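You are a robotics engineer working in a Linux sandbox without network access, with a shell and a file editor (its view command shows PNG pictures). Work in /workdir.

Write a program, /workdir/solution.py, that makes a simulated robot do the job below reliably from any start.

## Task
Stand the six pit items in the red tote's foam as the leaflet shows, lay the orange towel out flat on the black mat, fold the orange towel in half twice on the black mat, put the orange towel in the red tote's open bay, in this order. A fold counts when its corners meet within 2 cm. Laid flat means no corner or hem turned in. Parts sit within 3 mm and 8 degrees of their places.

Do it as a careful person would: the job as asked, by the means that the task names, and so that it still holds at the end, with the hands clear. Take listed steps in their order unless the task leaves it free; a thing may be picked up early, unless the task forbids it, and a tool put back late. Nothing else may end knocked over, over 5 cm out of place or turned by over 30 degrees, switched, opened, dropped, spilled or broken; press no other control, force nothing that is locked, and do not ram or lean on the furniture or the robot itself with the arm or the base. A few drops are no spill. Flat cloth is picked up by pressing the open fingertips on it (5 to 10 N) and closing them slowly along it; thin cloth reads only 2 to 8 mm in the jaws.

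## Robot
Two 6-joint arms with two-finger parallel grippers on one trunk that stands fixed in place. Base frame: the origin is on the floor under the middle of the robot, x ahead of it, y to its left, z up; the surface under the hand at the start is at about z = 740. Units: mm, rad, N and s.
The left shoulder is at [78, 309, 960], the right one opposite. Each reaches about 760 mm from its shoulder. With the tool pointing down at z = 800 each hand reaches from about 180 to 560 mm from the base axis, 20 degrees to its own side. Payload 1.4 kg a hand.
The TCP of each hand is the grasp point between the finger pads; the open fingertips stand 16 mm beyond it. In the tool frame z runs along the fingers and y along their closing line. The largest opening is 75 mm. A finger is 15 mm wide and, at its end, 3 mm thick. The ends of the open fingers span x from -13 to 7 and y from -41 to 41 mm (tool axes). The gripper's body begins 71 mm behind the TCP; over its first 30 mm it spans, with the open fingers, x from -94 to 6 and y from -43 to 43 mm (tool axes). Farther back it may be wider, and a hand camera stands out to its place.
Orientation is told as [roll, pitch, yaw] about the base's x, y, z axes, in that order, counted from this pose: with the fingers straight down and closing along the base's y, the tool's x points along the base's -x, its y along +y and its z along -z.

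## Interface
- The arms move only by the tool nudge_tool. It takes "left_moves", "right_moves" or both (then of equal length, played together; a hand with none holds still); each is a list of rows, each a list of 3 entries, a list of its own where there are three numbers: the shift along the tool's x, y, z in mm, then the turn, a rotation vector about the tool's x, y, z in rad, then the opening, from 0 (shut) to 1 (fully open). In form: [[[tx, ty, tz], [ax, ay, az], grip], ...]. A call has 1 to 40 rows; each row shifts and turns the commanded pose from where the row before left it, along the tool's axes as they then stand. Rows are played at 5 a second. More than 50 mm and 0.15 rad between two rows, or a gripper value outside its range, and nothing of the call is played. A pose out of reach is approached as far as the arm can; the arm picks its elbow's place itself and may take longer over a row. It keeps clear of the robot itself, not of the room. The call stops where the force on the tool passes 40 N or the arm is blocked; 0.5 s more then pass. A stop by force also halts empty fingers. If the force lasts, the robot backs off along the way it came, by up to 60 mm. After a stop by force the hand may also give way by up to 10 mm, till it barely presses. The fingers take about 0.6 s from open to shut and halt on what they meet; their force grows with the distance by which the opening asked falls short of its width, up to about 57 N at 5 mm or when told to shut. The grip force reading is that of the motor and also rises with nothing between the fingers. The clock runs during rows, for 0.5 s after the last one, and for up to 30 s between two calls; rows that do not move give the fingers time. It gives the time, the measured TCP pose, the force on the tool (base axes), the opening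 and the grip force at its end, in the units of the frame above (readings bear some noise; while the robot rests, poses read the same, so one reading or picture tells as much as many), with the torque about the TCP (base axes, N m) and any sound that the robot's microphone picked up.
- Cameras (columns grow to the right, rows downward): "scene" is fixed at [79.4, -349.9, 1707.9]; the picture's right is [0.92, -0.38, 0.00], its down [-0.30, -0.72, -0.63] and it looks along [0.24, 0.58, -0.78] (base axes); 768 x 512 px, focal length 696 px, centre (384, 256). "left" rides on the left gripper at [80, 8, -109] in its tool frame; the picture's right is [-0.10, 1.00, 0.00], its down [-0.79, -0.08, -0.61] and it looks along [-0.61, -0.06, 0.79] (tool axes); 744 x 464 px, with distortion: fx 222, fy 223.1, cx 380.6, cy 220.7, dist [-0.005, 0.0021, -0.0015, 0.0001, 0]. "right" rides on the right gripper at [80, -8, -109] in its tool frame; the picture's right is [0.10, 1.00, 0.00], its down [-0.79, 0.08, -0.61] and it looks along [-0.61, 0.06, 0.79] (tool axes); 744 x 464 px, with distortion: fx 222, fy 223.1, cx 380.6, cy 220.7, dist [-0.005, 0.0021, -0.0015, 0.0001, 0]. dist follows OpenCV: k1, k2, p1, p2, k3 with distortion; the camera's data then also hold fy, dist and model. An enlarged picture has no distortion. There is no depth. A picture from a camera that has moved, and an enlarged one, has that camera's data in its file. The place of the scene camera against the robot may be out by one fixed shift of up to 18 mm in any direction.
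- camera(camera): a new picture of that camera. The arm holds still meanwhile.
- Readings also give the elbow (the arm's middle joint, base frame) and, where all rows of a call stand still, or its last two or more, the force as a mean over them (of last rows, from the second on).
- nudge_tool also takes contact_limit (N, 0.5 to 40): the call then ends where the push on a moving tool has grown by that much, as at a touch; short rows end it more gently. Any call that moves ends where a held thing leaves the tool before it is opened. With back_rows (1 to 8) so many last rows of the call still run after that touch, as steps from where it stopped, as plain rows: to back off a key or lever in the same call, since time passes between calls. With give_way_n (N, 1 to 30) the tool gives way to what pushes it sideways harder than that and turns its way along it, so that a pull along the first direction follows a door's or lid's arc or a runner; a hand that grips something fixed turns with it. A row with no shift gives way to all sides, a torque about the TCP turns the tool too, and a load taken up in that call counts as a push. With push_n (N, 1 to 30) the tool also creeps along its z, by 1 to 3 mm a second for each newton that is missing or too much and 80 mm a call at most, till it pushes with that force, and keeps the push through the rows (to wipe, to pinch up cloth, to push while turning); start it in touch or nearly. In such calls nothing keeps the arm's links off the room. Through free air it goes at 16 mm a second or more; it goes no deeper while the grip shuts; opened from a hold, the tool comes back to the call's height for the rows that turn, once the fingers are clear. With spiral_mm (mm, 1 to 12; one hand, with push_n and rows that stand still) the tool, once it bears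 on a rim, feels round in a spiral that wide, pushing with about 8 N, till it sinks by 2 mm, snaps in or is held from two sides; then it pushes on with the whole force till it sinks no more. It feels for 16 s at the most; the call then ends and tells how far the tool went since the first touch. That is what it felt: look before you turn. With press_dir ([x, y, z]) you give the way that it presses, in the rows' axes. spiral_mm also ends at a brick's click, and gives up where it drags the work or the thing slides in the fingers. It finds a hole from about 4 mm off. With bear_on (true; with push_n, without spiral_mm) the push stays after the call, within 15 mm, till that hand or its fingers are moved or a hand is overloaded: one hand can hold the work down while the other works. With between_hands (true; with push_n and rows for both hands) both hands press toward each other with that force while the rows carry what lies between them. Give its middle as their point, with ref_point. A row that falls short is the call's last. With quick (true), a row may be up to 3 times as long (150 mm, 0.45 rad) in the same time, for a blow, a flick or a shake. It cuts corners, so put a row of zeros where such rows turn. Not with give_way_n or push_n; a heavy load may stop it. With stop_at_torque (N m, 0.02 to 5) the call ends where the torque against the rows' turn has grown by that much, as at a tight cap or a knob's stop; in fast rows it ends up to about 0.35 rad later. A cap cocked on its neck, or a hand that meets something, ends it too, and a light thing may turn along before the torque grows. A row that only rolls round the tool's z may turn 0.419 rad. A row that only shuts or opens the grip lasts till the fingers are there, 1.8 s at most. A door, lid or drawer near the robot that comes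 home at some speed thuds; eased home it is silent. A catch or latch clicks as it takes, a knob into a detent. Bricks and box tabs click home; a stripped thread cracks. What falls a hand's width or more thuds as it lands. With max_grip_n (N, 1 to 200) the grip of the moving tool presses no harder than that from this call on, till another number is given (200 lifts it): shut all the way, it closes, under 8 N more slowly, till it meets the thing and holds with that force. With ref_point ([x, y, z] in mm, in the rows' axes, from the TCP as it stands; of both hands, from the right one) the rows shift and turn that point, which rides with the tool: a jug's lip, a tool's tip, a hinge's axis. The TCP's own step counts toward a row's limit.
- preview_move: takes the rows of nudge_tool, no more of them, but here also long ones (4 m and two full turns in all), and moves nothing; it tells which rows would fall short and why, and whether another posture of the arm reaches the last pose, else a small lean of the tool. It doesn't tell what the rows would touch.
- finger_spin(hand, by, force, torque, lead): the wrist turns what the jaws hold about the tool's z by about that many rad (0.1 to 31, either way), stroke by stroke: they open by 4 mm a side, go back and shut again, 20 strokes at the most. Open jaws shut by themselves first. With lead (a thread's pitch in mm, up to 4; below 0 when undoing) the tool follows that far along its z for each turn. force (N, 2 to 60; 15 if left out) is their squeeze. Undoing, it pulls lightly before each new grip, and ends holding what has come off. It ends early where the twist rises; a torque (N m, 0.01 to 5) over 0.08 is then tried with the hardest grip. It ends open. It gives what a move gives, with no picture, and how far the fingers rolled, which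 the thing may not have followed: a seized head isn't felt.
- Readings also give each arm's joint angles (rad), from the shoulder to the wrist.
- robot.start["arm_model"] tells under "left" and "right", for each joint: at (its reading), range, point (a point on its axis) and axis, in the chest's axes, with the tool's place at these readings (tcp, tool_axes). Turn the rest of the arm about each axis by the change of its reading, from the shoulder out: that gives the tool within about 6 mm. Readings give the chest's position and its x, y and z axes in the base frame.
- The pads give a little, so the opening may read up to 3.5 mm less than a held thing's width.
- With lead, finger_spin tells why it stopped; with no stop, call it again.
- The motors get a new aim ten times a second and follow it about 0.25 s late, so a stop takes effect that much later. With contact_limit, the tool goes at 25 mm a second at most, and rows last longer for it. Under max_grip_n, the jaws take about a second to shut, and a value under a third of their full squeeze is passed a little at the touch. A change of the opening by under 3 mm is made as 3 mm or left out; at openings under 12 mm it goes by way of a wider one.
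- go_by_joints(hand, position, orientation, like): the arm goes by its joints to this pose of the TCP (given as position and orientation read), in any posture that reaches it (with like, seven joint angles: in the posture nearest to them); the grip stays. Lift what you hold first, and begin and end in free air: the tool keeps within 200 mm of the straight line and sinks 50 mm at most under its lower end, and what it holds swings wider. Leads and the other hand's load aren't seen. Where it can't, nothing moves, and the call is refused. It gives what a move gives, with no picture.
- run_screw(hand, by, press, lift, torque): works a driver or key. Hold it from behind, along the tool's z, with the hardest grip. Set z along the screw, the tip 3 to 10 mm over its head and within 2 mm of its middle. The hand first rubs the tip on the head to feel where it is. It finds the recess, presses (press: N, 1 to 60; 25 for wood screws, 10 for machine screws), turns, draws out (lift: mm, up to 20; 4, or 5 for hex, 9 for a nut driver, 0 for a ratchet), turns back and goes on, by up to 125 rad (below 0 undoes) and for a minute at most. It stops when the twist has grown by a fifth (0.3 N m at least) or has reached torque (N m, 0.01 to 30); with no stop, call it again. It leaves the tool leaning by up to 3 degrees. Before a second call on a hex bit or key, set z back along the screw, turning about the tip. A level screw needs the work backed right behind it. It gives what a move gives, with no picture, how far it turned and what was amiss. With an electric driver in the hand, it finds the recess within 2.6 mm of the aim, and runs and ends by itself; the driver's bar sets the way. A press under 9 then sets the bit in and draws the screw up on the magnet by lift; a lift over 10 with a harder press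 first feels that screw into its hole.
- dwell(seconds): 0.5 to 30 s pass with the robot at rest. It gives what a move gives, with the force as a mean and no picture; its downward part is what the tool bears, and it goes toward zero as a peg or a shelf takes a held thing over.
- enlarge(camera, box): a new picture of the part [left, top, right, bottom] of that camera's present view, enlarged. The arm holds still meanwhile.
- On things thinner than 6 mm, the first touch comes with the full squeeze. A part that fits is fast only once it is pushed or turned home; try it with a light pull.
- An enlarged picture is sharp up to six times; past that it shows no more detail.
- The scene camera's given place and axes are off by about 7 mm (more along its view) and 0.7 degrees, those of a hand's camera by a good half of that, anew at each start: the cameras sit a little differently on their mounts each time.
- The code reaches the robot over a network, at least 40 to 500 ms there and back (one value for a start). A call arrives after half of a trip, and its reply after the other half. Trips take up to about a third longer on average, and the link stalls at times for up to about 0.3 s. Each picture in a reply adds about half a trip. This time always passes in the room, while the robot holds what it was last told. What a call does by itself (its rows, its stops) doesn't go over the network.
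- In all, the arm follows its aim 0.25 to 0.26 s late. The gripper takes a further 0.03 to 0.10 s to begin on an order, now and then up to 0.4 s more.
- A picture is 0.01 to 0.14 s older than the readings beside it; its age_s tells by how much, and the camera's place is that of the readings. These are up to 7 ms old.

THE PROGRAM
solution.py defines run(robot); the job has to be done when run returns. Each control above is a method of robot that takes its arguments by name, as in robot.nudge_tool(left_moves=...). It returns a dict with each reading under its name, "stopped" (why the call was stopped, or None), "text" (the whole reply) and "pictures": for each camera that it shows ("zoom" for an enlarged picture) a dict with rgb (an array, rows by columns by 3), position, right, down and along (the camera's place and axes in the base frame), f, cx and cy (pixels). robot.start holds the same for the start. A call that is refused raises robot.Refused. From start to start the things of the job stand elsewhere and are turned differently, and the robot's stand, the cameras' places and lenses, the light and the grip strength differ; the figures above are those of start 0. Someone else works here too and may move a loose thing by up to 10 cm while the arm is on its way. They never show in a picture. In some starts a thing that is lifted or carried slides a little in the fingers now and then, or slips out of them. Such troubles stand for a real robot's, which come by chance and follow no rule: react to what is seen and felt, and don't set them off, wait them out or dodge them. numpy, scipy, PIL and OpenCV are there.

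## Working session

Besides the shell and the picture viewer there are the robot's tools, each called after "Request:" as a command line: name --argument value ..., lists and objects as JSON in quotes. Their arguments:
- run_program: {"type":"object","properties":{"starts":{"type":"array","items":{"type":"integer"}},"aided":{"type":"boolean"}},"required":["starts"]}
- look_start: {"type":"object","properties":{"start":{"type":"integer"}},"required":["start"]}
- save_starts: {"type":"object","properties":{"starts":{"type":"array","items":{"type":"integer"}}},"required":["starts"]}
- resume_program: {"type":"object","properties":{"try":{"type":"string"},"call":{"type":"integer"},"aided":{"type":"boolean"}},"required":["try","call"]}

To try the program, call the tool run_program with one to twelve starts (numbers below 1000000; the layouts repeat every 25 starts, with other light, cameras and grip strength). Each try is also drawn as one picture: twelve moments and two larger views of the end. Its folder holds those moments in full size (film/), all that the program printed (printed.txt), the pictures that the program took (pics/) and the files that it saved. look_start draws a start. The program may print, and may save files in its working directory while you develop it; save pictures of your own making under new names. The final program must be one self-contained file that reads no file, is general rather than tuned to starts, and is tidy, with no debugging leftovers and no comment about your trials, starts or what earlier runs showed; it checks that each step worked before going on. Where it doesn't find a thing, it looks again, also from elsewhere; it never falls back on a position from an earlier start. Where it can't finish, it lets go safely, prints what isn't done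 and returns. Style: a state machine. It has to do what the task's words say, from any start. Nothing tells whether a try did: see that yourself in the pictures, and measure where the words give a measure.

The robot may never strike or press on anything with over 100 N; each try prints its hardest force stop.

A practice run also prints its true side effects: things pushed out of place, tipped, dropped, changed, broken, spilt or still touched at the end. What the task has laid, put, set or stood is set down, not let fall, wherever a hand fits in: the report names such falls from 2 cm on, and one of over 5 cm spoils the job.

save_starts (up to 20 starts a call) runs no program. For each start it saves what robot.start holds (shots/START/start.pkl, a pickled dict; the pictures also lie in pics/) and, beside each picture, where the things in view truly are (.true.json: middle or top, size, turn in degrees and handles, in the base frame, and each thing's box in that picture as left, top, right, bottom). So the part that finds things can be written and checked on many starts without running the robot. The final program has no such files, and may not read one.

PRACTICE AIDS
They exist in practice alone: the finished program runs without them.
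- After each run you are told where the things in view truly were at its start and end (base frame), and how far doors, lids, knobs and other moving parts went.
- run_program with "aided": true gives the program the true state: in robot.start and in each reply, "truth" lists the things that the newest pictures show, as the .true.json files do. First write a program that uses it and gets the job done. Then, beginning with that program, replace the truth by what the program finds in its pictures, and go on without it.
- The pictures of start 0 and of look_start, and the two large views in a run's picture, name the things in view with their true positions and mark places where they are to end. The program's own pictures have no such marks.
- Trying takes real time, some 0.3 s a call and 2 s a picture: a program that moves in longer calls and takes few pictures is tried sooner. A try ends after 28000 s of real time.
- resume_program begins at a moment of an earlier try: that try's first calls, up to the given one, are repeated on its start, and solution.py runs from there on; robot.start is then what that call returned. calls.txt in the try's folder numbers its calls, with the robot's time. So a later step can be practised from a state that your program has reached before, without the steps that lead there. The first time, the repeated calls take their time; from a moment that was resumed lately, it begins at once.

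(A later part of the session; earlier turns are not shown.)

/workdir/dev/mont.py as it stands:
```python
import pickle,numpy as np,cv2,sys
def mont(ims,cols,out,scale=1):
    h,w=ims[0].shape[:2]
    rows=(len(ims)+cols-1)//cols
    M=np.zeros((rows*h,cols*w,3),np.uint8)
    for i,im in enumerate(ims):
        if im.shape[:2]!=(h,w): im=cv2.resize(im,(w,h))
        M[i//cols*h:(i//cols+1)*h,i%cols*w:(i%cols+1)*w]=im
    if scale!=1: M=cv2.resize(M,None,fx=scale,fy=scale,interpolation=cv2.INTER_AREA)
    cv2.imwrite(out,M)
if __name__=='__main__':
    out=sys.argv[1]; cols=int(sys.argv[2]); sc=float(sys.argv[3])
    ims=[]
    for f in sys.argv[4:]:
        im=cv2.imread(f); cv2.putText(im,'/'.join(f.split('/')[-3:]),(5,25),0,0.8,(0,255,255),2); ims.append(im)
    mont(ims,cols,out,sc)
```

Request:
run_program --starts '[150,151,152,153,154,156,159,162,163,164,165,170]' --aided true

```text
start 150: the program ran to its end; ended at 355 s after 225 calls; force stops 0; side effects: pit towel is still touched; picture: runs/088_start150/film.png
truly, at the start (base frame, mm): yellow oil bottle middle [277.0, 306.0, 781.0], turned 70.0 degrees; blue cleaner bottle middle [281.0, 365.0, 778.0], turned -3.0 degrees; clear wheel tube middle [353.0, 208.0, 766.0], turned -60.0 degrees; green battery tin middle [374.0, 275.0, 759.0], turned 177.0 degrees; purple step gauge middle [484.0, 342.0, 756.0], turned -124.0 degrees; pink grease pot middle [277.0, 222.0, 759.0], turned 105.0 degrees; orange towel middle [374.0, 511.0, 767.0], its own corners [[292.0, 547.0, 745.0], [392.0, 441.0, 745.0], [311.0, 493.0, 765.0], [467.0, 610.0, 750.0]], 22% lying open; black mat top [385.0, 410.0, 742.0], turned -90.0 degrees; red tote's open bay top [422.0, 20.0, 744.0], turned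 -90.0 degrees; red tote middle [375.0, 20.0, 754.0], turned -90.0 degrees; black motor box middle [290.0, -220.0, 758.0], turned 7.0 degrees; shipping label middle [458.0, -255.0, 815.0], turned -90.0 degrees; yellow wheel box middle [298.0, -295.0, 755.0], turned -4.0 degrees; label feeder middle [496.0, -255.0, 777.0], turned -90.0 degrees; pit kit leaflet middle [678.0, 169.0, 873.0], turned -95.0 degrees
truly, at the end (base frame, mm): yellow oil bottle middle [259.0, 114.0, 793.0], turned 55.0 degrees; blue cleaner bottle middle [260.0, 63.0, 790.0], turned -62.0 degrees; clear wheel tube middle [261.0, 9.0, 778.0], turned -104.0 degrees; green battery tin middle [260.0, -57.0, 771.0], turned 90.0 degrees; purple step gauge middle [302.0, 56.0, 768.0], turned -90.0 degrees; pink grease pot middle [302.0, -38.0, 771.0], turned 60.0 degrees; orange towel middle [361.0, 387.0, 755.0], its own corners [[429.0, 539.0, 782.0], [197.0, 329.0, 749.0], [300.0, 188.0, 745.0], [325.0, 465.0, 749.0]], 42% lying open; black mat top [385.0, 410.0, 742.0], turned -90.0 degrees; red tote's open bay top [427.0, 22.0, 744.0], turned -90.0 degrees; white shell box middle [345.0, -380.0, 774.0], turned 0.0 degrees; yellow wheel box middle [298.0, -295.0, 755.0], turned -4.0 degrees; black motor box middle [290.0, -220.0, 758.0], turned 7.0 degrees; brown carton left bottom flap middle [295.0, -525.0, 748.0], turned to 0.0 degrees (shut 90.0, open 0.0); brown carton front bottom flap middle [291.0, -560.0, 742.0], turned to 0.0 degrees (shut 90.0, open 0.0); shipping label middle [458.0, -255.0, 815.0], turned -90.0 degrees; brown carton left wall middle [380.0, -525.0, 748.0], turned to 2.0 degrees (shut 90.0, open 0.0)
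truly, parts that move: brown carton left bottom flap turns from 90 (shut) to 0 (open) degrees: 0 at the start, 0 to 0 on the way, 0 at the end; brown carton front bottom flap turns from 90 (shut) to 0 (open) degrees: 0 at the start, 0 to 0 on the way, 0 at the end; brown carton left wall turns from 90 (shut) to 0 (open) degrees: 2 at the start, 2 to 2 on the way, 2 at the end
unt, reached, strayed = max(len(way) for way in aims.values()), dict(self.aim), set()
                              ~~~^^^^^^^^^^^^^^^^^^^^^^^^^^^^^^^^^^^
ValueError: max() iterable argument is empty
real 670 s

start 151: the program ran to its end; ended at 564 s after 358 calls; force stops 0; side effects: pit towel is still touched; picture: runs/088_start151/film.png
truly, at the start (base frame, mm): yellow oil bottle middle [413.0, 93.0, 781.0], turned 48.0 degrees; blue cleaner bottle middle [525.0, 49.0, 778.0], turned -31.0 degrees; clear wheel tube middle [455.0, 0.0, 766.0], turned -134.0 degrees; green battery tin middle [492.0, 180.0, 759.0], turned -11.0 degrees; purple step gauge middle [408.0, 18.0, 756.0], turned -91.0 degrees; pink grease pot middle [289.0, 36.0, 759.0], turned -20.0 degrees; orange towel middle [433.0, 266.0, 767.0], its own corners [[349.0, 308.0, 745.0], [451.0, 195.0, 745.0], [368.0, 248.0, 761.0], [529.0, 362.0, 749.0]], 22% lying open; black mat top [435.0, 160.0, 742.0], turned -90.0 degrees; red tote's open bay top [471.0, -230.0, 744.0], turned -90.0 degrees; red tote middle [425.0, -230.0, 754.0], turned -90.0 degrees
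truly, at the end (base frame, mm): yellow oil bottle middle [305.0, -139.0, 793.0], turned 108.0 degrees; blue cleaner bottle middle [306.0, -189.0, 790.0], turned 170.0 degrees; clear wheel tube middle [306.0, -242.0, 778.0], turned -163.0 degrees; green battery tin middle [306.0, -308.0, 771.0], turned 89.0 degrees; purple step gauge middle [348.0, -195.0, 768.0], turned -90.0 degrees; pink grease pot middle [348.0, -291.0, 771.0], turned -81.0 degrees; orange towel middle [437.0, 200.0, 757.0], its own corners [[489.0, 201.0, 746.0], [423.0, -28.0, 749.0], [497.0, 194.0, 745.0], [466.0, 351.0, 799.0]], 46% lying open; black mat top [435.0, 160.0, 742.0], turned -90.0 degrees; red tote's open bay top [472.0, -230.0, 744.0], turned -90.0 degrees; black motor box middle [340.0, -470.0, 758.0], turned 7.0 degrees; yellow wheel box middle [348.0, -545.0, 755.0], turned -4.0 degrees; red tote middle [426.0, -230.0, 754.0], turned -90.0 degrees; shipping label middle [508.0, -505.0, 815.0], turned -90.0 degrees; white shell box middle [395.0, -630.0, 774.0], turned 0.0 degrees; label feeder middle [546.0, -505.0, 777.0], turned -90.0 degrees
unt, reached, strayed = max(len(way) for way in aims.values()), dict(self.aim), set()
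                              ~~~^^^^^^^^^^^^^^^^^^^^^^^^^^^^^^^^^^^
ValueError: max() iterable argument is empty
Setback: the blue cleaner bottle sits badly in the fingers.
Setback: the left arm fell short (stopped in row 19 (left hand): the held thing left the tool; the commanded pose is now the measured one).
Setback: the blue cleaner bottle does not go into its pocket.
real 845 s

start 152: the program ran to its end; ended at 337 s after 216 calls; force stops 0; side effects: pit towel is still touched; picture: runs/088_start152/film.png
truly, at the start (base frame, mm): yellow oil bottle middle [331.0, 49.0, 781.0], turned -98.0 degrees; blue cleaner bottle middle [533.0, 77.0, 778.0], turned 140.0 degrees; clear wheel tube middle [435.0, 94.0, 766.0], turned -50.0 degrees; green battery tin middle [536.0, 157.0, 759.0], turned -40.0 degrees; purple step gauge middle [372.0, 60.0, 756.0], turned -88.0 degrees; pink grease pot middle [284.0, -58.0, 759.0], turned 54.0 degrees; orange towel middle [460.0, 268.0, 768.0], its own corners [[373.0, 310.0, 745.0], [477.0, 198.0, 745.0], [396.0, 250.0, 769.0], [551.0, 367.0, 746.0]], 22% lying open; black mat top [435.0, 160.0, 742.0], turned -90.0 degrees; red tote's open bay top [471.0, -230.0, 744.0], turned -90.0 degrees; red tote middle [425.0, -230.0, 754.0], turned -90.0 degrees
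truly, at the end (base frame, mm): yellow oil bottle middle [306.0, -137.0, 793.0], turned -114.0 degrees; blue cleaner bottle middle [305.0, -188.0, 790.0], turned 109.0 degrees; clear wheel tube middle [305.0, -241.0, 778.0], turned -65.0 degrees; green battery tin middle [304.0, -307.0, 771.0], turned 89.0 degrees; purple step gauge middle [347.0, -194.0, 768.0], turned -90.0 degrees; pink grease pot middle [346.0, -290.0, 771.0], turned 8.0 degrees; orange towel middle [473.0, 224.0, 755.0], its own corners [[383.0, 62.0, 746.0], [551.0, 244.0, 766.0], [478.0, 370.0, 745.0], [479.0, 47.0, 745.0]], 38% lying open; black mat top [435.0, 160.0, 742.0], turned -90.0 degrees; red tote's open bay top [471.0, -229.0, 744.0], turned -90.0 degrees; black motor box middle [340.0, -470.0, 758.0], turned 7.0 degrees; yellow wheel box middle [348.0, -545.0, 755.0], turned -4.0 degrees; red tote middle [425.0, -229.0, 754.0], turned -90.0 degrees; shipping label middle [508.0, -505.0, 815.0], turned -90.0 degrees; white shell box middle [395.0, -630.0, 774.0], turned 0.0 degrees; label feeder middle [546.0, -505.0, 777.0], turned -90.0 degrees
unt, reached, strayed = max(len(way) for way in aims.values()), dict(self.aim), set()
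                              ~~~^^^^^^^^^^^^^^^^^^^^^^^^^^^^^^^^^^^
ValueError: max() iterable argument is empty
real 577 s

start 153: the program ran to its end; ended at 456 s after 284 calls; force stops 0; side effects: pit towel is still touched; picture: runs/088_start153/film.png
truly, at the start (base frame, mm): yellow oil bottle middle [509.0, 101.0, 781.0], turned -39.0 degrees; blue cleaner bottle middle [441.0, 123.0, 778.0], turned 15.0 degrees; clear wheel tube middle [567.0, 47.0, 766.0], turned -61.0 degrees; green battery tin middle [308.0, 168.0, 759.0], turned 118.0 degrees; purple step gauge middle [334.0, -5.0, 756.0], turned 116.0 degrees; pink grease pot middle [354.0, 104.0, 759.0], turned -4.0 degrees; orange towel middle [467.0, 226.0, 769.0], its own corners [[385.0, 270.0, 745.0], [477.0, 152.0, 745.0], [413.0, 222.0, 804.0], [565.0, 315.0, 745.0]], 21% lying open; black mat top [435.0, 160.0, 742.0], turned -90.0 degrees; red tote's open bay top [471.0, -230.0, 744.0], turned -90.0 degrees; red tote middle [425.0, -230.0, 754.0], turned -90.0 degrees
truly, at the end (base frame, mm): yellow oil bottle middle [303.0, -139.0, 793.0], turned -104.0 degrees; blue cleaner bottle middle [304.0, -189.0, 790.0], turned 179.0 degrees; clear wheel tube middle [303.0, -243.0, 778.0], turned -105.0 degrees; green battery tin middle [303.0, -308.0, 771.0], turned -90.0 degrees; purple step gauge middle [346.0, -197.0, 768.0], turned -90.0 degrees; pink grease pot middle [345.0, -291.0, 771.0], turned -63.0 degrees; orange towel middle [541.0, 72.0, 764.0], its own corners [[464.0, 208.0, 745.0], [505.0, 102.0, 745.0], [525.0, -25.0, 745.0], [502.0, 40.0, 745.0]], 32% lying open; black mat top [435.0, 160.0, 742.0], turned -90.0 degrees; red tote's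 open bay top [470.0, -231.0, 744.0], turned -90.0 degrees; pit kit leaflet middle [739.0, -164.0, 873.0], turned -87.0 degrees; red tote middle [423.0, -231.0, 754.0], turned -90.0 degrees
truly, parts that move: second window sash turns from 0 (shut) to 80 (open) degrees: 0 at the start, 0 to 0 on the way, 0 at the end
unt, reached, strayed = max(len(way) for way in aims.values()), dict(self.aim), set()
                              ~~~^^^^^^^^^^^^^^^^^^^^^^^^^^^^^^^^^^^
ValueError: max() iterable argument is empty
Setback: the pink grease pot sits badly in the fingers.
real 790 s

start 154: the program ran to its end; ended at 498 s after 281 calls; force stops 0; side effects: pit towel is still touched; picture: runs/088_start154/film.png
truly, at the start (base frame, mm): yellow oil bottle middle [398.0, 262.0, 781.0], turned 93.0 degrees; blue cleaner bottle middle [275.0, 307.0, 778.0], turned -126.0 degrees; clear wheel tube middle [500.0, 234.0, 766.0], turned -123.0 degrees; green battery tin middle [432.0, 339.0, 759.0], turned 46.0 degrees; purple step gauge middle [295.0, 365.0, 756.0], turned 3.0 degrees; pink grease pot middle [347.0, 231.0, 759.0], turned -23.0 degrees; orange towel middle [374.0, 511.0, 767.0], its own corners [[292.0, 547.0, 745.0], [392.0, 441.0, 745.0], [311.0, 493.0, 765.0], [467.0, 610.0, 750.0]], 22% lying open; black mat top [385.0, 410.0, 742.0], turned -90.0 degrees; red tote's open bay top [422.0, 20.0, 744.0], turned -90.0 degrees; red tote middle [375.0, 20.0, 754.0], turned -90.0 degrees; black motor box middle [290.0, -220.0, 758.0], turned 7.0 degrees; shipping label middle [458.0, -255.0, 815.0], turned -90.0 degrees; yellow wheel box middle [298.0, -295.0, 755.0], turned -4.0 degrees; label feeder middle [496.0, -255.0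, 777.0], turned -90.0 degrees
truly, at the end (base frame, mm): green battery tin middle [262.0, -57.0, 771.0], turned -90.0 degrees; pink grease pot middle [305.0, -39.0, 771.0], turned 7.0 degrees; orange towel middle [374.0, 386.0, 754.0], its own corners [[556.0, 469.0, 745.0], [290.0, 177.0, 744.0], [246.0, 351.0, 745.0], [465.0, 537.0, 765.0]], 53% lying open; black mat top [385.0, 410.0, 742.0], turned -90.0 degrees; red tote's open bay top [428.0, 22.0, 744.0], turned -90.0 degrees; white shell box middle [345.0, -380.0, 774.0], turned 0.0 degrees; yellow wheel box middle [298.0, -295.0, 755.0], turned -4.0 degrees; brown carton left bottom flap middle [295.0, -525.0, 748.0], turned to 0.0 degrees (shut 90.0, open 0.0); black motor box middle [290.0, -220.0, 758.0], turned 7.0 degrees; brown carton front bottom flap middle [291.0, -560.0, 742.0], turned to 0.0 degrees (shut 90.0, open 0.0); brown carton left wall middle [380.0, -525.0, 748.0], turned to 2.0 degrees (shut 90.0, open 0.0); shipping label middle [458.0, -255.0, 815.0], turned -90.0 degrees; brown carton middle [380.0, -560.0, 742.0], turned -90.0 degrees; brown carton left top flap middle [465.0, -525.0, 748.0], turned to 0.0 degrees (shut 90.0, open 0.0); label feeder middle [496.0, -255.0, 777.0], turned -90.0 degrees; brown carton front top flap middle [469.0, -560.0, 742.0], turned to 0.0 degrees (shut 90.0, open 0.0)
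truly, parts that move: brown carton left wall turns from 90 (shut) to 0 (open) degrees: 2 at the start, 2 to 2 on the way, 2 at the end; brown carton left top flap turns from 90 (shut) to 0 (open) degrees: 0 at the start, 0 to 0 on the way, 0 at the end; brown carton left bottom flap turns from 90 (shut) to 0 (open) degrees: 0 at the start, 0 to 0 on the way, 0 at the end; brown carton front bottom flap turns from 90 (shut) to 0 (open) degrees: 0 at the start, 0 to 0 on the way, 0 at the end; brown carton front top flap turns from 90 (shut) to 0 (open) degrees: 0 at the start, 0 to 0 on the way, 0 at the end
unt, reached, strayed = max(len(way) for way in aims.values()), dict(self.aim), set()
                              ~~~^^^^^^^^^^^^^^^^^^^^^^^^^^^^^^^^^^^
ValueError: max() iterable argument is empty
real 919 s

start 156: the program ran to its end; ended at 1011 s after 587 calls; force stops 0; side effects: pit towel is still touched; picture: runs/088_start156/film.png
truly, at the start (base frame, mm): yellow oil bottle middle [468.0, -137.0, 781.0], turned 44.0 degrees; blue cleaner bottle middle [479.0, -77.0, 778.0], turned -105.0 degrees; clear wheel tube middle [402.0, -82.0, 766.0], turned -17.0 degrees; green battery tin middle [443.0, -27.0, 759.0], turned -45.0 degrees; purple step gauge middle [341.0, -36.0, 756.0], turned 45.0 degrees; pink grease pot middle [556.0, -104.0, 759.0], turned -19.0 degrees; orange towel middle [626.0, 98.0, 767.0], its own corners [[593.0, 181.0, 745.0], [589.0, 35.0, 745.0], [568.0, 129.0, 765.0], [761.0, 102.0, 750.0]], 22% lying open; black mat top [562.0, 18.0, 742.0], turned -135.0 degrees; red tote's open bay top [312.0, -284.0, 744.0], turned -135.0 degrees; red tote middle [279.0, -251.0, 754.0], turned -135.0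 degrees; pit kit leaflet middle [575.0, -389.0, 873.0], turned -131.0 degrees; shipping label middle [144.0, -504.0, 815.0], turned -135.0 degrees
truly, at the end (base frame, mm): yellow oil bottle middle [287.0, -117.0, 793.0], turned 178.0 degrees; blue cleaner bottle middle [252.0, -152.0, 790.0], turned -14.0 degrees; clear wheel tube middle [215.0, -192.0, 778.0], turned -32.0 degrees; green battery tin middle [169.0, -238.0, 771.0], turned 46.0 degrees; purple step gauge middle [277.0, -187.0, 768.0], turned -134.0 degrees; pink grease pot middle [211.0, -255.0, 771.0], turned 102.0 degrees; orange towel middle [531.0, -9.0, 755.0], its own corners [[546.0, -217.0, 745.0], [575.0, 142.0, 769.0], [514.0, 182.0, 745.0], [578.0, -72.0, 745.0]], 39% lying open; black mat top [562.0, 18.0, 742.0], turned -135.0 degrees; red tote's open bay top [341.0, -300.0, 744.0], turned -134.0 degrees; pit kit leaflet middle [575.0, -389.0, 873.0], turned -131.0 degrees; red tote middle [308.0, -267.0, 754.0], turned -134.0 degrees
unt, reached, strayed = max(len(way) for way in aims.values()), dict(self.aim), set()
                              ~~~^^^^^^^^^^^^^^^^^^^^^^^^^^^^^^^^^^^
ValueError: max() iterable argument is empty
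Setback: the corners of the fold do not meet.
Setback: the left hand does not get the towel's corner.
real 1607 s

start 159: the program ran to its end; ended at 995 s after 591 calls; force stops 0; side effects: pit towel is still touched; picture: runs/088_start159/film.png
truly, at the start (base frame, mm): yellow oil bottle middle [516.0, -78.0, 781.0], turned 30.0 degrees; blue cleaner bottle middle [446.0, -113.0, 778.0], turned -125.0 degrees; clear wheel tube middle [436.0, 63.0, 766.0], turned 22.0 degrees; green battery tin middle [528.0, -18.0, 759.0], turned -42.0 degrees; purple step gauge middle [347.0, -32.0, 756.0], turned -122.0 degrees; pink grease pot middle [405.0, -61.0, 759.0], turned -141.0 degrees; orange towel middle [626.0, 98.0, 767.0], its own corners [[593.0, 181.0, 745.0], [589.0, 35.0, 745.0], [568.0, 129.0, 765.0], [761.0, 101.0, 750.0]], 22% lying open; black mat top [562.0, 18.0, 742.0], turned -135.0 degrees; red tote's open bay top [312.0, -284.0, 744.0], turned -135.0 degrees; red tote middle [279.0, -251.0, 754.0], turned -135.0 degrees
truly, at the end (base frame, mm): yellow oil bottle middle [289.0, -112.0, 793.0], turned -45.0 degrees; blue cleaner bottle middle [253.0, -148.0, 790.0], turned -94.0 degrees; clear wheel tube middle [215.0, -186.0, 778.0], turned -7.0 degrees; green battery tin middle [168.0, -233.0, 771.0], turned 46.0 degrees; purple step gauge middle [277.0, -183.0, 768.0], turned -135.0 degrees; pink grease pot middle [211.0, -251.0, 771.0], turned -141.0 degrees; orange towel middle [536.0, -31.0, 753.0], its own corners [[473.0, -105.0, 745.0], [488.0, 202.0, 744.0], [593.0, 11.0, 745.0], [512.0, -223.0, 745.0]], 51% lying open; black mat top [562.0, 18.0, 742.0], turned -135.0 degrees; red tote's open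 bay top [342.0, -296.0, 744.0], turned -135.0 degrees; pit kit leaflet middle [669.0, -394.0, 873.0], turned -132.0 degrees; red tote middle [309.0, -263.0, 754.0], turned -135.0 degrees
unt, reached, strayed = max(len(way) for way in aims.values()), dict(self.aim), set()
                              ~~~^^^^^^^^^^^^^^^^^^^^^^^^^^^^^^^^^^^
ValueError: max() iterable argument is empty
Setback: no grasp takes the green battery tin to its pocket.
Setback: no grasp takes the green battery tin to its pocket.
Setback: the left arm fell short (stopped in row 8 (left hand): the arm was blocked; the commanded pose is now the measured one).
real 1564 s

start 162: the program ran to its end; ended at 480 s after 268 calls; force stops 0; side effects: pit towel is still touched; picture: runs/088_start162/film.png
truly, at the start (base frame, mm): yellow oil bottle middle [522.0, 83.0, 781.0], turned -64.0 degrees; blue cleaner bottle middle [415.0, 115.0, 778.0], turned -91.0 degrees; clear wheel tube middle [547.0, 0.0, 766.0], turned -122.0 degrees; green battery tin middle [401.0, 41.0, 759.0], turned 177.0 degrees; purple step gauge middle [373.0, -43.0, 757.0], turned 172.0 degrees; pink grease pot middle [657.0, 134.0, 759.0], turned -145.0 degrees; orange towel middle [544.0, 270.0, 767.0], its own corners [[461.0, 312.0, 745.0], [560.0, 199.0, 745.0], [480.0, 254.0, 768.0], [639.0, 365.0, 753.0]], 22% lying open; black mat top [535.0, 160.0, 742.0], turned -90.0 degrees; red tote's open bay top [571.0, -230.0, 744.0], turned -90.0 degrees; red tote middle [525.0, -230.0, 754.0], turned -90.0 degrees
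truly, at the end (base frame, mm): yellow oil bottle middle [407.0, -135.0, 793.0], turned -95.0 degrees; blue cleaner bottle middle [407.0, -184.0, 790.0], turned -124.0 degrees; clear wheel tube middle [406.0, -238.0, 778.0], turned -137.0 degrees; green battery tin middle [405.0, -304.0, 771.0], turned 89.0 degrees; purple step gauge middle [447.0, -192.0, 768.0], turned -91.0 degrees; pink grease pot middle [447.0, -286.0, 771.0], turned 139.0 degrees; orange towel middle [528.0, 114.0, 755.0], its own corners [[626.0, 203.0, 745.0], [429.0, -57.0, 753.0], [452.0, 30.0, 775.0], [650.0, 290.0, 762.0]], 45% lying open; black mat top [535.0, 160.0, 742.0], turned -90.0 degrees; red tote's open bay top [572.0, -228.0, 744.0], turned -91.0 degrees; black motor box middle [440.0, -470.0, 758.0], turned 7.0 degrees; yellow wheel box middle [448.0, -545.0, 755.0], turned -4.0 degrees; red tote middle [525.0, -227.0, 754.0], turned -91.0 degrees; white shell box middle [495.0, -630.0, 774.0], turned 0.0 degrees; pit kit leaflet middle [876.0, -86.0, 873.0], turned -89.0 degrees
truly, parts that move: second window sash turns from 0 (shut) to 80 (open) degrees: 0 at the start, 0 to 0 on the way, 0 at the end
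unt, reached, strayed = max(len(way) for way in aims.values()), dict(self.aim), set()
                              ~~~^^^^^^^^^^^^^^^^^^^^^^^^^^^^^^^^^^^
ValueError: max() iterable argument is empty
real 750 s

start 163: the program ran to its end; ended at 1247 s after 656 calls; force stops 0; side effects: pit towel is still touched; picture: runs/088_start163/film.png
truly, at the start (base frame, mm): yellow oil bottle middle [401.0, -118.0, 781.0], turned -67.0 degrees; blue cleaner bottle middle [475.0, -156.0, 778.0], turned -69.0 degrees; clear wheel tube middle [430.0, -252.0, 766.0], turned -56.0 degrees; green battery tin middle [634.0, -163.0, 759.0], turned -132.0 degrees; purple step gauge middle [498.0, -80.0, 756.0], turned 131.0 degrees; pink grease pot middle [486.0, -276.0, 759.0], turned 135.0 degrees; orange towel middle [626.0, -44.0, 767.0], its own corners [[593.0, 39.0, 745.0], [589.0, -106.0, 745.0], [568.0, -13.0, 765.0], [761.0, -40.0, 750.0]], 22% lying open; black mat top [562.0, -124.0, 742.0], turned -135.0 degrees; red tote's open bay top [312.0, -425.0, 744.0], turned -135.0 degrees; red tote middle [279.0, -392.0, 754.0], turned -135.0 degrees; pit kit leaflet middle [585.0, -607.0, 873.0], turned -132.0 degrees; shipping label middle [144.0, -646.0, 815.0], turned -135.0 degrees; label feeder middle [170.0, -672.0, 777.0], turned -135.0 degrees
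truly, at the end (base frame, mm): yellow oil bottle middle [289.0, -255.0, 793.0], turned -84.0 degrees; blue cleaner bottle middle [254.0, -290.0, 790.0], turned -84.0 degrees; clear wheel tube middle [215.0, -328.0, 778.0], turned -27.0 degrees; green battery tin middle [168.0, -374.0, 771.0], turned -136.0 degrees; purple step gauge middle [278.0, -325.0, 768.0], turned -136.0 degrees; pink grease pot middle [210.0, -392.0, 771.0], turned 121.0 degrees; orange towel middle [598.0, -2.0, 764.0], its own corners [[644.0, -91.0, 747.0], [546.0, -61.0, 745.0], [528.0, -4.0, 745.0], [595.0, -15.0, 753.0]], 27% lying open; black mat top [562.0, -124.0, 742.0], turned -135.0 degrees; red tote's open bay top [340.0, -439.0, 744.0], turned -136.0 degrees; red tote middle [307.0, -406.0, 754.0], turned -136.0 degrees; black motor box middle [49.0, -502.0, 758.0], turned -38.0 degrees; shipping label middle [144.0, -646.0, 815.0], turned -135.0 degrees; yellow wheel box middle [2.0, -561.0, 755.0], turned -49.0 degrees; label feeder middle [170.0, -672.0, 777.0], turned -135.0 degrees; white shell box middle [-25.0, -654.0, 774.0], turned -45.0 degrees
truly, parts that move: second window handle turns from 0 (shut) to 90 (open) degrees: 0 at the start, 0 to 0 on the way, 0 at the end
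unt, reached, strayed = max(len(way) for way in aims.values()), dict(self.aim), set()
                              ~~~^^^^^^^^^^^^^^^^^^^^^^^^^^^^^^^^^^^
ValueError: max() iterable argument is empty
Setback: the corners of the fold do not meet.
real 2003 s

start 164: the program ran to its end; ended at 409 s after 270 calls; force stops 0; side effects: pit towel is still touched; picture: runs/088_start164/film.png
truly, at the start (base frame, mm): yellow oil bottle middle [531.0, 49.0, 781.0], turned 57.0 degrees; blue cleaner bottle middle [443.0, 7.0, 778.0], turned 1.0 degrees; clear wheel tube middle [421.0, 168.0, 766.0], turned 63.0 degrees; green battery tin middle [557.0, 152.0, 759.0], turned -42.0 degrees; purple step gauge middle [338.0, 11.0, 756.0], turned 28.0 degrees; pink grease pot middle [446.0, 85.0, 759.0], turned -35.0 degrees; orange towel middle [488.0, 307.0, 767.0], its own corners [[401.0, 343.0, 745.0], [510.0, 238.0, 745.0], [424.0, 279.0, 765.0], [575.0, 411.0, 750.0]], 22% lying open; black mat top [485.0, 210.0, 742.0], turned -90.0 degrees; red tote's open bay top [521.0, -180.0, 744.0], turned -90.0 degrees; red tote middle [475.0, -180.0, 754.0], turned -90.0 degrees; black motor box middle [390.0, -420.0, 758.0], turned 7.0 degrees
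truly, at the end (base frame, mm): yellow oil bottle middle [359.0, -86.0, 793.0], turned 11.0 degrees; blue cleaner bottle middle [359.0, -135.0, 790.0], turned -14.0 degrees; clear wheel tube middle [358.0, -190.0, 778.0], turned 18.0 degrees; green battery tin middle [358.0, -255.0, 771.0], turned -91.0 degrees; purple step gauge middle [400.0, -142.0, 768.0], turned -91.0 degrees; pink grease pot middle [400.0, -237.0, 771.0], turned -58.0 degrees; orange towel middle [516.0, 187.0, 754.0], its own corners [[569.0, 185.0, 745.0], [421.0, 27.0, 745.0], [516.0, 24.0, 745.0], [639.0, 355.0, 789.0]], 45% lying open; black mat top [485.0, 210.0, 742.0], turned -90.0 degrees; red tote's open bay top [525.0, -179.0, 744.0], turned -90.0 degrees; black motor box middle [390.0, -420.0, 758.0], turned 7.0 degrees; yellow wheel box middle [398.0, -495.0, 755.0], turned -4.0 degrees; white shell box middle [445.0, -580.0, 774.0], turned 0.0 degrees; red tote middle [478.0, -178.0, 754.0], turned -90.0 degrees; shipping label middle [558.0, -455.0, 815.0], turned -90.0 degrees
truly, parts that move: second window sash turns from 0 (shut) to 80 (open) degrees: 0 at the start, 0 to 0 on the way, 0 at the end
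unt, reached, strayed = max(len(way) for way in aims.values()), dict(self.aim), set()
                              ~~~^^^^^^^^^^^^^^^^^^^^^^^^^^^^^^^^^^^
ValueError: max() iterable argument is empty
real 709 s

start 165: the program ran to its end; ended at 470 s after 304 calls; force stops 0; side effects: pit towel is still touched; picture: runs/088_start165/film.png
truly, at the start (base frame, mm): yellow oil bottle middle [396.0, 13.0, 781.0], turned -159.0 degrees; blue cleaner bottle middle [287.0, 155.0, 778.0], turned 130.0 degrees; clear wheel tube middle [504.0, 9.0, 766.0], turned -54.0 degrees; green battery tin middle [305.0, -3.0, 759.0], turned 90.0 degrees; purple step gauge middle [400.0, 111.0, 756.0], turned -40.0 degrees; pink grease pot middle [321.0, 73.0, 759.0], turned -103.0 degrees; orange towel middle [351.0, 302.0, 768.0], its own corners [[266.0, 341.0, 745.0], [369.0, 232.0, 745.0], [288.0, 283.0, 767.0], [444.0, 395.0, 745.0]], 22% lying open; black mat top [385.0, 210.0, 742.0], turned -90.0 degrees; red tote's open bay top [421.0, -180.0, 744.0], turned -90.0 degrees; black motor box middle [290.0, -420.0, 758.0], turned 7.0 degrees; shipping label middle [458.0, -455.0, 815.0], turned -90.0 degrees; yellow wheel box middle [298.0, -495.0, 755.0], turned -4.0 degrees; white shell box middle [345.0, -580.0, 774.0], turned 0.0 degrees; label feeder middle [496.0, -455.0, 777.0], turned -90.0 degrees; red tote middle [375.0, -180.0, 754.0], turned -90.0 degrees; brown carton left bottom flap middle [295.0, -725.0, 748.0], turned to 0.0 degrees (shut 90.0, open 0.0)
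truly, at the end (base frame, mm): yellow oil bottle middle [255.0, -87.0, 793.0], turned -158.0 degrees; blue cleaner bottle middle [255.0, -137.0, 790.0], turned 100.0 degrees; clear wheel tube middle [256.0, -192.0, 778.0], turned -101.0 degrees; green battery tin middle [256.0, -258.0, 771.0], turned 90.0 degrees; purple step gauge middle [297.0, -144.0, 768.0], turned -90.0 degrees; pink grease pot middle [299.0, -240.0, 771.0], turned -148.0 degrees; orange towel middle [371.0, 172.0, 753.0], its own corners [[443.0, 274.0, 745.0], [259.0, -16.0, 753.0], [299.0, 60.0, 766.0], [504.0, 350.0, 773.0]], 56% lying open; black mat top [385.0, 210.0, 742.0], turned -90.0 degrees; red tote's open bay top [422.0, -179.0, 744.0], turned -90.0 degrees; black motor box middle [290.0, -420.0, 758.0], turned 7.0 degrees; yellow wheel box middle [298.0, -495.0, 755.0], turned -4.0 degrees; shipping label middle [458.0, -455.0, 815.0], turned -90.0 degrees; white shell box middle [345.0, -580.0, 774.0], turned 0.0 degrees; red tote middle [376.0, -179.0, 754.0], turned -90.0 degrees; label feeder middle [496.0, -455.0, 777.0], turned -90.0 degrees; brown carton left bottom flap middle [295.0, -725.0, 748.0], turned to 0.0 degrees (shut 90.0, open 0.0)
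truly, parts that move: brown carton left bottom flap turns from 90 (shut) to 0 (open) degrees: 0 at the start, 0 to 0 on the way, 0 at the end; second window sash turns from 0 (shut) to 80 (open) degrees: 0 at the start, 0 to 0 on the way, 0 at the end
unt, reached, strayed = max(len(way) for way in aims.values()), dict(self.aim), set()
                              ~~~^^^^^^^^^^^^^^^^^^^^^^^^^^^^^^^^^^^
ValueError: max() iterable argument is empty
real 766 s

start 170: the program ran to its end; ended at 388 s after 235 calls; force stops 0; side effects: pit towel is still touched; picture: runs/088_start170/film.png
truly, at the start (base frame, mm): yellow oil bottle middle [543.0, -394.0, 781.0], turned -125.0 degrees; blue cleaner bottle middle [449.0, -311.0, 778.0], turned -6.0 degrees; clear wheel tube middle [299.0, -308.0, 766.0], turned 149.0 degrees; green battery tin middle [365.0, -380.0, 759.0], turned -121.0 degrees; purple step gauge middle [352.0, -235.0, 756.0], turned -132.0 degrees; pink grease pot middle [437.0, -438.0, 759.0], turned 127.0 degrees; orange towel middle [524.0, -179.0, 767.0], its own corners [[483.0, -95.0, 745.0], [493.0, -245.0, 745.0], [463.0, -153.0, 766.0], [659.0, -166.0, 754.0]], 22% lying open; black mat top [491.0, -265.0, 742.0], turned -135.0 degrees; red tote's open bay top [242.0, -567.0, 744.0], turned -135.0 degrees; red tote middle [209.0, -534.0, 754.0], turned -135.0 degrees; black motor box middle [-21.0, -643.0, 758.0], turned -38.0 degrees; shipping label middle [73.0, -787.0, 815.0], turned -135.0 degrees; label feeder middle [100.0, -814.0, 777.0], turned -135.0 degrees; yellow wheel box middle [-68.0, -702.0, 755.0], turned -49.0 degrees; white shell box middle [-95.0, -796.0, 774.0], turned -45.0 degrees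; pit kit leaflet middle [559.0, -622.0, 873.0], turned -144.0 degrees
truly, at the end (base frame, mm): yellow oil bottle middle [228.0, -388.0, 793.0], turned 144.0 degrees; blue cleaner bottle middle [192.0, -423.0, 790.0], turned 8.0 degrees; clear wheel tube middle [153.0, -460.0, 778.0], turned 58.0 degrees; green battery tin middle [106.0, -506.0, 771.0], turned 44.0 degrees; purple step gauge middle [217.0, -457.0, 768.0], turned -135.0 degrees; pink grease pot middle [149.0, -524.0, 771.0], turned 68.0 degrees; orange towel middle [460.0, -262.0, 756.0], its own corners [[388.0, -305.0, 745.0], [480.0, -52.0, 747.0], [543.0, -220.0, 745.0], [425.0, -473.0, 755.0]], 54% lying open; black mat top [491.0, -265.0, 742.0], turned -135.0 degrees; red tote's open bay top [279.0, -570.0, 744.0], turned -135.0 degrees; pit kit leaflet middle [559.0, -622.0, 873.0], turned -144.0 degrees; red tote middle [246.0, -537.0, 754.0], turned -135.0 degrees
unt, reached, strayed = max(len(way) for way in aims.values()), dict(self.aim), set()
                              ~~~^^^^^^^^^^^^^^^^^^^^^^^^^^^^^^^^^^^
ValueError: max() iterable argument is empty
Setback: the pink grease pot is not where it was seen.
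real 698 s
```

```bash
cd /workdir/dev; ./V 088_start156 088_start159 088_start163 088_start153| cut -c1-250
```

```text
==== 088_start156
 0.23 [ 22 108] [212 193] (-71,81 6.9T) (-95,143 4.1T) (28,223 0.9) trail 
 0.41 [ 4 -7] [178 366] (-173,60 0.8) (-89,125 2.6T) (-14,104 0.0T) (156,5 0.2T) (123,-164 2.3) take_pair  SPAN 447.7 draw_out  DIAGPICS 381 
 0.61 [-23 16] [494 246] (-94,-112 0.0T) (-146,32 0.0T) take_pair  SPAN 336.13 lay_out 
 0.94 [-41 -22] [399 282] (-157,-222 0.6T) (58,191 1.0T) (113,-206 0.0T) take_pair  SPAN 320.29 lay_out 
 0.94 [-25 -24] [400 282] (-160,-215 1.0T) (-172,170 4.3T) (97,179 0.8T) (106,-221 0.0T) take_hem lay_under find_mates bring_down check_folds 
 0.48 [-22 12] [401 140] (-92,-187 4.6T) (-81,213 9.9T) (50,209 0.1) (49,-187 0.0)  GAP survey pairs [[2,19,6],[6,2,5]] at [ -91 -187 3] take_end carry_over check_folds 
 0.25 [-17 98] [202 148] (-77,202 6.5T) (59,193 0.8)  GAP survey 13 [[7,5,3],[11,8,18],[7,0,21]] at [-88 194 3] Setback: the corners of the fold do not meet. recover 
 0.29 [-12 106] [218 159] (73,205 1.8) (57,-1 2.9) trail 
 0.24 [ 27 -62] [148 224] (108,-147 2.0) trail 
 0.37 [-56 -42] [249 292] (-137,122 2.1) (113,-35 1.2T) trail Setback: the left hand does not get the towel's corner. recover 
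 0.37 [-56 -42] [249 292] (-138,122 2.1) (114,-34 0.9T) trail Traceback (most recent  File "solution.py",line 2895,in run  try: fn(SPY)  File "solution.py",line 2975,in run  _run(robot)  File "solution.py",line 2836,in run  run_states(machine,patienc
==== 088_start159
 0.24 [ 20 108] [213 191] (-72,81 7.6T) (-94,145 4.2T) (27,222 1.6) (99,120 1.9) trail Setback: the left arm fell short (stopped in row 8 (left hand): the arm was blocked; the commanded pose is now the measured one). recover 
 0.39 [ 7 -65] [193 324] (-33,92 0.2T) (130,-37 0.0T) take_pair  SPAN 459.4 draw_out  DIAGPICS 476 
 0.58 [-19 27] [463 234] (-61,-107 0.0T) (-149,29 0.0T) (-23,281 0.2) take_pair  SPAN 340.2 lay_out 
 0.85 [-33 -21] [405 264] (-149,-216 1.1T) (56,191 1.7) (101,-216 0.0) take_pair  SPAN 317.84 lay_out 
 0.93 [-27 -23] [397 282] (-150,-213 0.9T) (-180,160 1.1T) (81,184 0.0T) (109,-213 0.0T) take_pair  SPAN 328.28 lay_out 
 0.87 [-22 -22] [405 263] (-148,-212 1.3T) (-155,167 0.8T) (91,185 0.9) (98,-223 0.2) trail Traceback (most recent  File "solution.py",line 2895,in run  try: fn(SPY)  File "solution.py",line 2975,in run  _run(robot)  File "solution.py",line 2836,in r
==== 088_start163
 0.22 [ 5 109] [231 184] (-11,-14 2.3) (-73,85 5.3T) (85,218 2.6) trail 
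 0.37 [-49 81] [349 163] (74,30 1.5) (20,-82 0.5T) trail 
 0.49 [-49 61] [417 197] (-40,219 0.1) (133,-24 1.0) (-3,-163 0.0T) take_pair  SPAN 355.14 draw_out 
 0.69 [-1 14] [445 265] (-83,-187 0.0T) (-140,207 0.0T) take_pair  SPAN 200.77 draw_out 
 0.70 [ 31 -17] [422 231] (-121,-187 0.0T) (-13,199 0.0T) (36,-218 2.5) take_pair  SPAN 335.17 draw_out 
 0.79 [-39 -7] [443 271] (-103,-215 0.0T) (-0,223 2.8) take_pair  SPAN 211.03 draw_out 
 0.67 [ 26 -31] [369 234] (-132,-180 0.0T) (-34,175 1.1) (78,-213 1.1) take_pair  SPAN 170.7 draw_out 
 0.83 [35 6] [367 276] (115,-203 0.0T) (-149,-129 0.0T) (-48,202 1.1) take_pair  SPAN 219.18 lay_out 
 0.97 [-25 -24] [401 278] (-160,-222 0.0T) (-165,176 0.3T) (115,171 0.0T) (115,-224 0.0T) take_hem lay_under find_mates bring_down check_folds 
 0.48 [-80 12] [402 139] (-140,207 3.4T) (-17,218 1.8) (-4,-185 0.5)  GAP survey pairs [[3,16,6],[10,7,4]] at [-143 -191 5] take_end carry_over check_folds 
 0.25 [-74 99] [204 158] (-134,201 5.9T) (5,194 2.2)  GAP survey 14 [[9,5,5],[5,-2,22],[12,8,23]] at [-153 192 3] Setback: the corners of the fold do not meet. recover 
 0.29 [-81 112] [226 152] (-152,-0 0.6) (-10,4 0.5) trail Traceback (most recent  File "solution.py",line 2895,in run  try: fn(SPY)  File "solution.py",line 2975,in run  _run(robot)  File "solution.py",line 2836,in run  run_states(machine,patience)  
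==== 088_start153
 0.24 [61 68] [196 190] (-56,110 26.5T) (77,180 1.2) (130,164 10.4T) (149,40 1.2) trail 
 0.33 [ 23 -16] [326 154] (-69,-140 0.2) (-33,85 4.9T) (134,127 2.2) trail Traceback (most recent  File "solution.py",line 2895,in run  try: fn(SPY)  File "solution.py",line 2975,in run  _run(robot)  File "solution.py",line 2836,in run  run_states(ma
```

```bash
cd /workdir/dev; cat off.py; cat harness.py; cat t_sm2.py
```

```text
import pickle,json,glob,time,sys
from lib import *
from mont import mont
np.set_printoptions(suppress=True,linewidth=200)
def wt(T,name):
    m=T['black mat']; W=inverse(flat_pose(m['top'][0],m['top'][1],np.radians(m['yaw']+90),742.)); t=T[name]
    if 'own_corners' in t: return carry(W,np.array(t['own_corners']))
    c=carry(W,np.array([t['centre']]))[0]; return flat_pose(c[0],c[1],np.radians(t['yaw']-m['yaw']-90),t['foot_top_z'][0]-742)
class FakeRobot:
    Refused=ValueError
    def __init__(s,d): s.start=d
def start(s):
    import os
    fn=f'/tmp/st{s}.pkl'
    d=pickle.load(open(f'/workdir/shots/{s}/start.pkl','rb')); T={}
    for f in glob.glob(f'/workdir/shots/{s}/pics/*.true.json'):
        for t in json.load(open(f))['things']: T[t['name']]=t
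    rig=Rig(FakeRobot(d)); pics=[Picture(d['pictures'][c],c) for c in('scene','left','right')]
    if os.path.exists(fn):
        rig.calibration,X=pickle.load(open(fn,'rb'))
        for p,x in zip(pics,X): p.frame,p.hidden,p.locked=x
        return rig,pics,T
    rig.calibrate(pics)
    pickle.dump((rig.calibration,[(p.frame,p.hidden,p.locked) for p in pics]),open(fn,'wb'))
    return rig,pics,T
def loadpic(f):
    d=pickle.load(open(f,'rb'))
    p=Picture(dict(rgb=cv2.imdecode(d['rgb'],1),f=d['focal'][0],fy=d['focal'][1],cx=d['centre'][0]+.5,cy=d['centre'][1]+.5,dist=d['dist'],right=[1,0,0],down=[0,1,0],along=[0,0,1],position=[0,0,0]),d['camera'])
    p.frame=d['frame']; p.hidden=cv2.imdecode(d['hidden'],0); p.locked=d['locked']; p.d=d; p.orange=towel_pixels(p); p.covered=cv2.imdecode(d['covered'],0) if 'covered' in d else cv2.dilate(p.hidden,np.ones((9,9)))
    add_bleached(p); return p
def bgr(p): return np.ascontiguousarray(p.rgb[...,::-1].astype(np.uint8))
def rig_at(f):
    """offline rig at a saved picture: run/call"""
    run,n=f.split('/'); p=loadpic(glob.glob(f'/workdir/runs/{run}/p{int(n):03d}*.pkl')[0]); d=p.d; r={}
    for h in HANDS:
        T=inverse(d['base'])@d['tools'][h]; q=solve_joints(h,T)[0]
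        r[h+'_position']=T[:3,3]; r[h+'_orientation']=Rotation.from_matrix(T[:3,:3]@TOOL_DOWN).as_euler('xyz'); r[h+'_gripper_width']=d['widths'][h]; r[h+'_joint angles']=np.insert(q,2,0)
    rig=Rig(FakeRobot(r)); rig.calibration=Calibration((0,0,0)); rig.calibration.first_stand=d['base']; rig.calibration.move_tote([*d['tote'][:2,3],heading(d['tote'][:,0])])
    return rig,p
def seat_all(rig,names=None):
    P=Packer(rig)
    for n in names or ITEMS: P.note(ITEMS[n],rig.pocket(ITEMS[n])); rig.filled.add(n)
    return P
import sys, os, time, pickle, traceback, io
class Spy:
    def __init__(s, robot):
        s.r = robot; s.start = robot.start; s.Refused = robot.Refused; s.n = 0; s.truth = {}; s.t0=time.time(); s.rig=None
        s.upd(robot.start); s.log=open('log.txt','w',buffering=1)
    def upd(s, r):
        for t in r.get('truth') or []: s.truth[t['name']] = t
    def __getattr__(s, name):
        def f(**k):
            t = time.time(); r = getattr(s.r, name)(**k); s.n += 1; s.upd(r)
            o = f'  [{s.n}] {name} '
            for h in ('left','right'):
                if h+'_moves' in k and name=='nudge_tool':
                    o += f"{h[0]}x{len(k[h+'_moves'])} p{r[h+'_position']} F{r[h+'_wrist_force']} w{r[h+'_gripper_width']} g{r[h+'_grip_force']} "
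            o += ' '.join(f'{a}={b}' for a, b in k.items() if not a.endswith('_moves'))
            extra=[l for l in r['text'].split('\n') if not l.startswith(('left_','right_','time_s','chest','taken','enlarged','head pan')) and 'joints allow' not in l and 'stops so far' not in l and l!=r['stopped']]
            s.log.write(o + f" t={r.get('time_s')} real={time.time()-t:.1f} {r['stopped'] or ''} {extra or ''}\n")
            return r
        return f
SPY=None
def dbg(*a): SPY.log.write(' '.join(str(np.round(x,2) if isinstance(x,(np.ndarray,float)) else x) for x in a)+'\n')
def keep(name,obj): pickle.dump(obj,open(name+'.pkl','wb'))
def picdump(p): return dict(camera=p.camera,rgb=p.rgb.astype(np.uint8),focal=p.focal,centre=p.centre,dist=p.dist,frame=p.frame,hidden=p.hidden,locked=p.locked)
def wtruth(name):
    if name not in SPY.truth or 'black mat' not in SPY.truth: return None
    m=SPY.truth['black mat']; W=inverse(flat_pose(m['top'][0],m['top'][1],np.radians(m['yaw']+90),742.)); t=SPY.truth[name]
    if 'own_corners' in t: return carry(W,np.array(t['own_corners'])).round(), t['lies_open']
    return carry(W,np.array([t['centre']]))[0].round(1), t['yaw']-m['yaw']-90, t['tilt']
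_see=Calibration.see_station
def _see2(self,p,*a,**k):
    f=_see(self,p,*a,**k)
    if SPY and SPY.n: dbg(f'     fix {p.camera} {f.matched} {f.share:.2f} d',np.degrees(f.change[:3]).round(1),f.change[3:6].round(1),'sd',np.sqrt(np.diag(f.cov))[3:6].round(1),'tote',self['tote'].round(2))
    return f
Calibration.see_station=_see2
_reg=Rig.register
def _reg2(self,p,*a,**k):
    _reg(self,p,*a,**k)
    d=picdump(p); d['covered']=cv2.imencode('.png',p.covered)[1]; d['truth']=dict(SPY.truth); d['base']=self.calibration.base
    d['tools']={h:self.tool(h) for h in HANDS}; d['widths']={h:self.width(h) for h in HANDS}; d['tote']=self.calibration.tote
    d['rgb']=cv2.imencode('.png',d['rgb'])[1]; d['hidden']=cv2.imencode('.png',d['hidden'])[1]
    keep(f'p{SPY.n:03d}_{p.camera}',d)
    return p
Rig.register=_reg2
_init=Rig.__init__
def _init2(self,robot): _init(self,robot); SPY.rig=self
Rig.__init__=_init2
def harness(fn):
    def run(robot):
        global SPY
        np.set_printoptions(suppress=True,linewidth=200)
        SPY = Spy(robot); out=sys.stdout; sys.stdout=SPY.log
        try: fn(SPY)
        except Exception: SPY.log.write(traceback.format_exc()); out.write(traceback.format_exc()[-200:])
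        sys.stdout=out; [print(l.strip()[:150]) for l in open('log.txt') if l.startswith(('Setback','Not done','The pit'))]; print('real %.0f s'%(time.time()-SPY.t0))
    return run
from off import *
import re
run='084_start100'; L=open(f'/workdir/runs/{run}/log.txt').read(); n=re.search(r'\[(\d+)\] camera',L[L.index('STATE bring_down'):])[1]
rig,p=rig_at(f'{run}/{n}'); F=Folder(rig); C=F.cloth; F.inset=42
for h in HANDS: C.wanted[h]=rig.tool(h)@inverse(FROM_TIPS); C.flaps[h]=np.array([10.,35*SIDE[h],0])
rig.look=lambda h:loadpic(glob.glob(f'/workdir/runs/{run}/p{int(n)+(h=="right"):03d}*.pkl')[0])
def sw(w,*a): print({h:np.round(x) for h,x in w.items()}); return {h:np.eye(4) for h in HANDS}
C.sweep=sw; rig.settle=lambda *a,**k:0; C.release=lambda *a:0
print(F.find_mates(),F.mates); print(F.bring_down())
```

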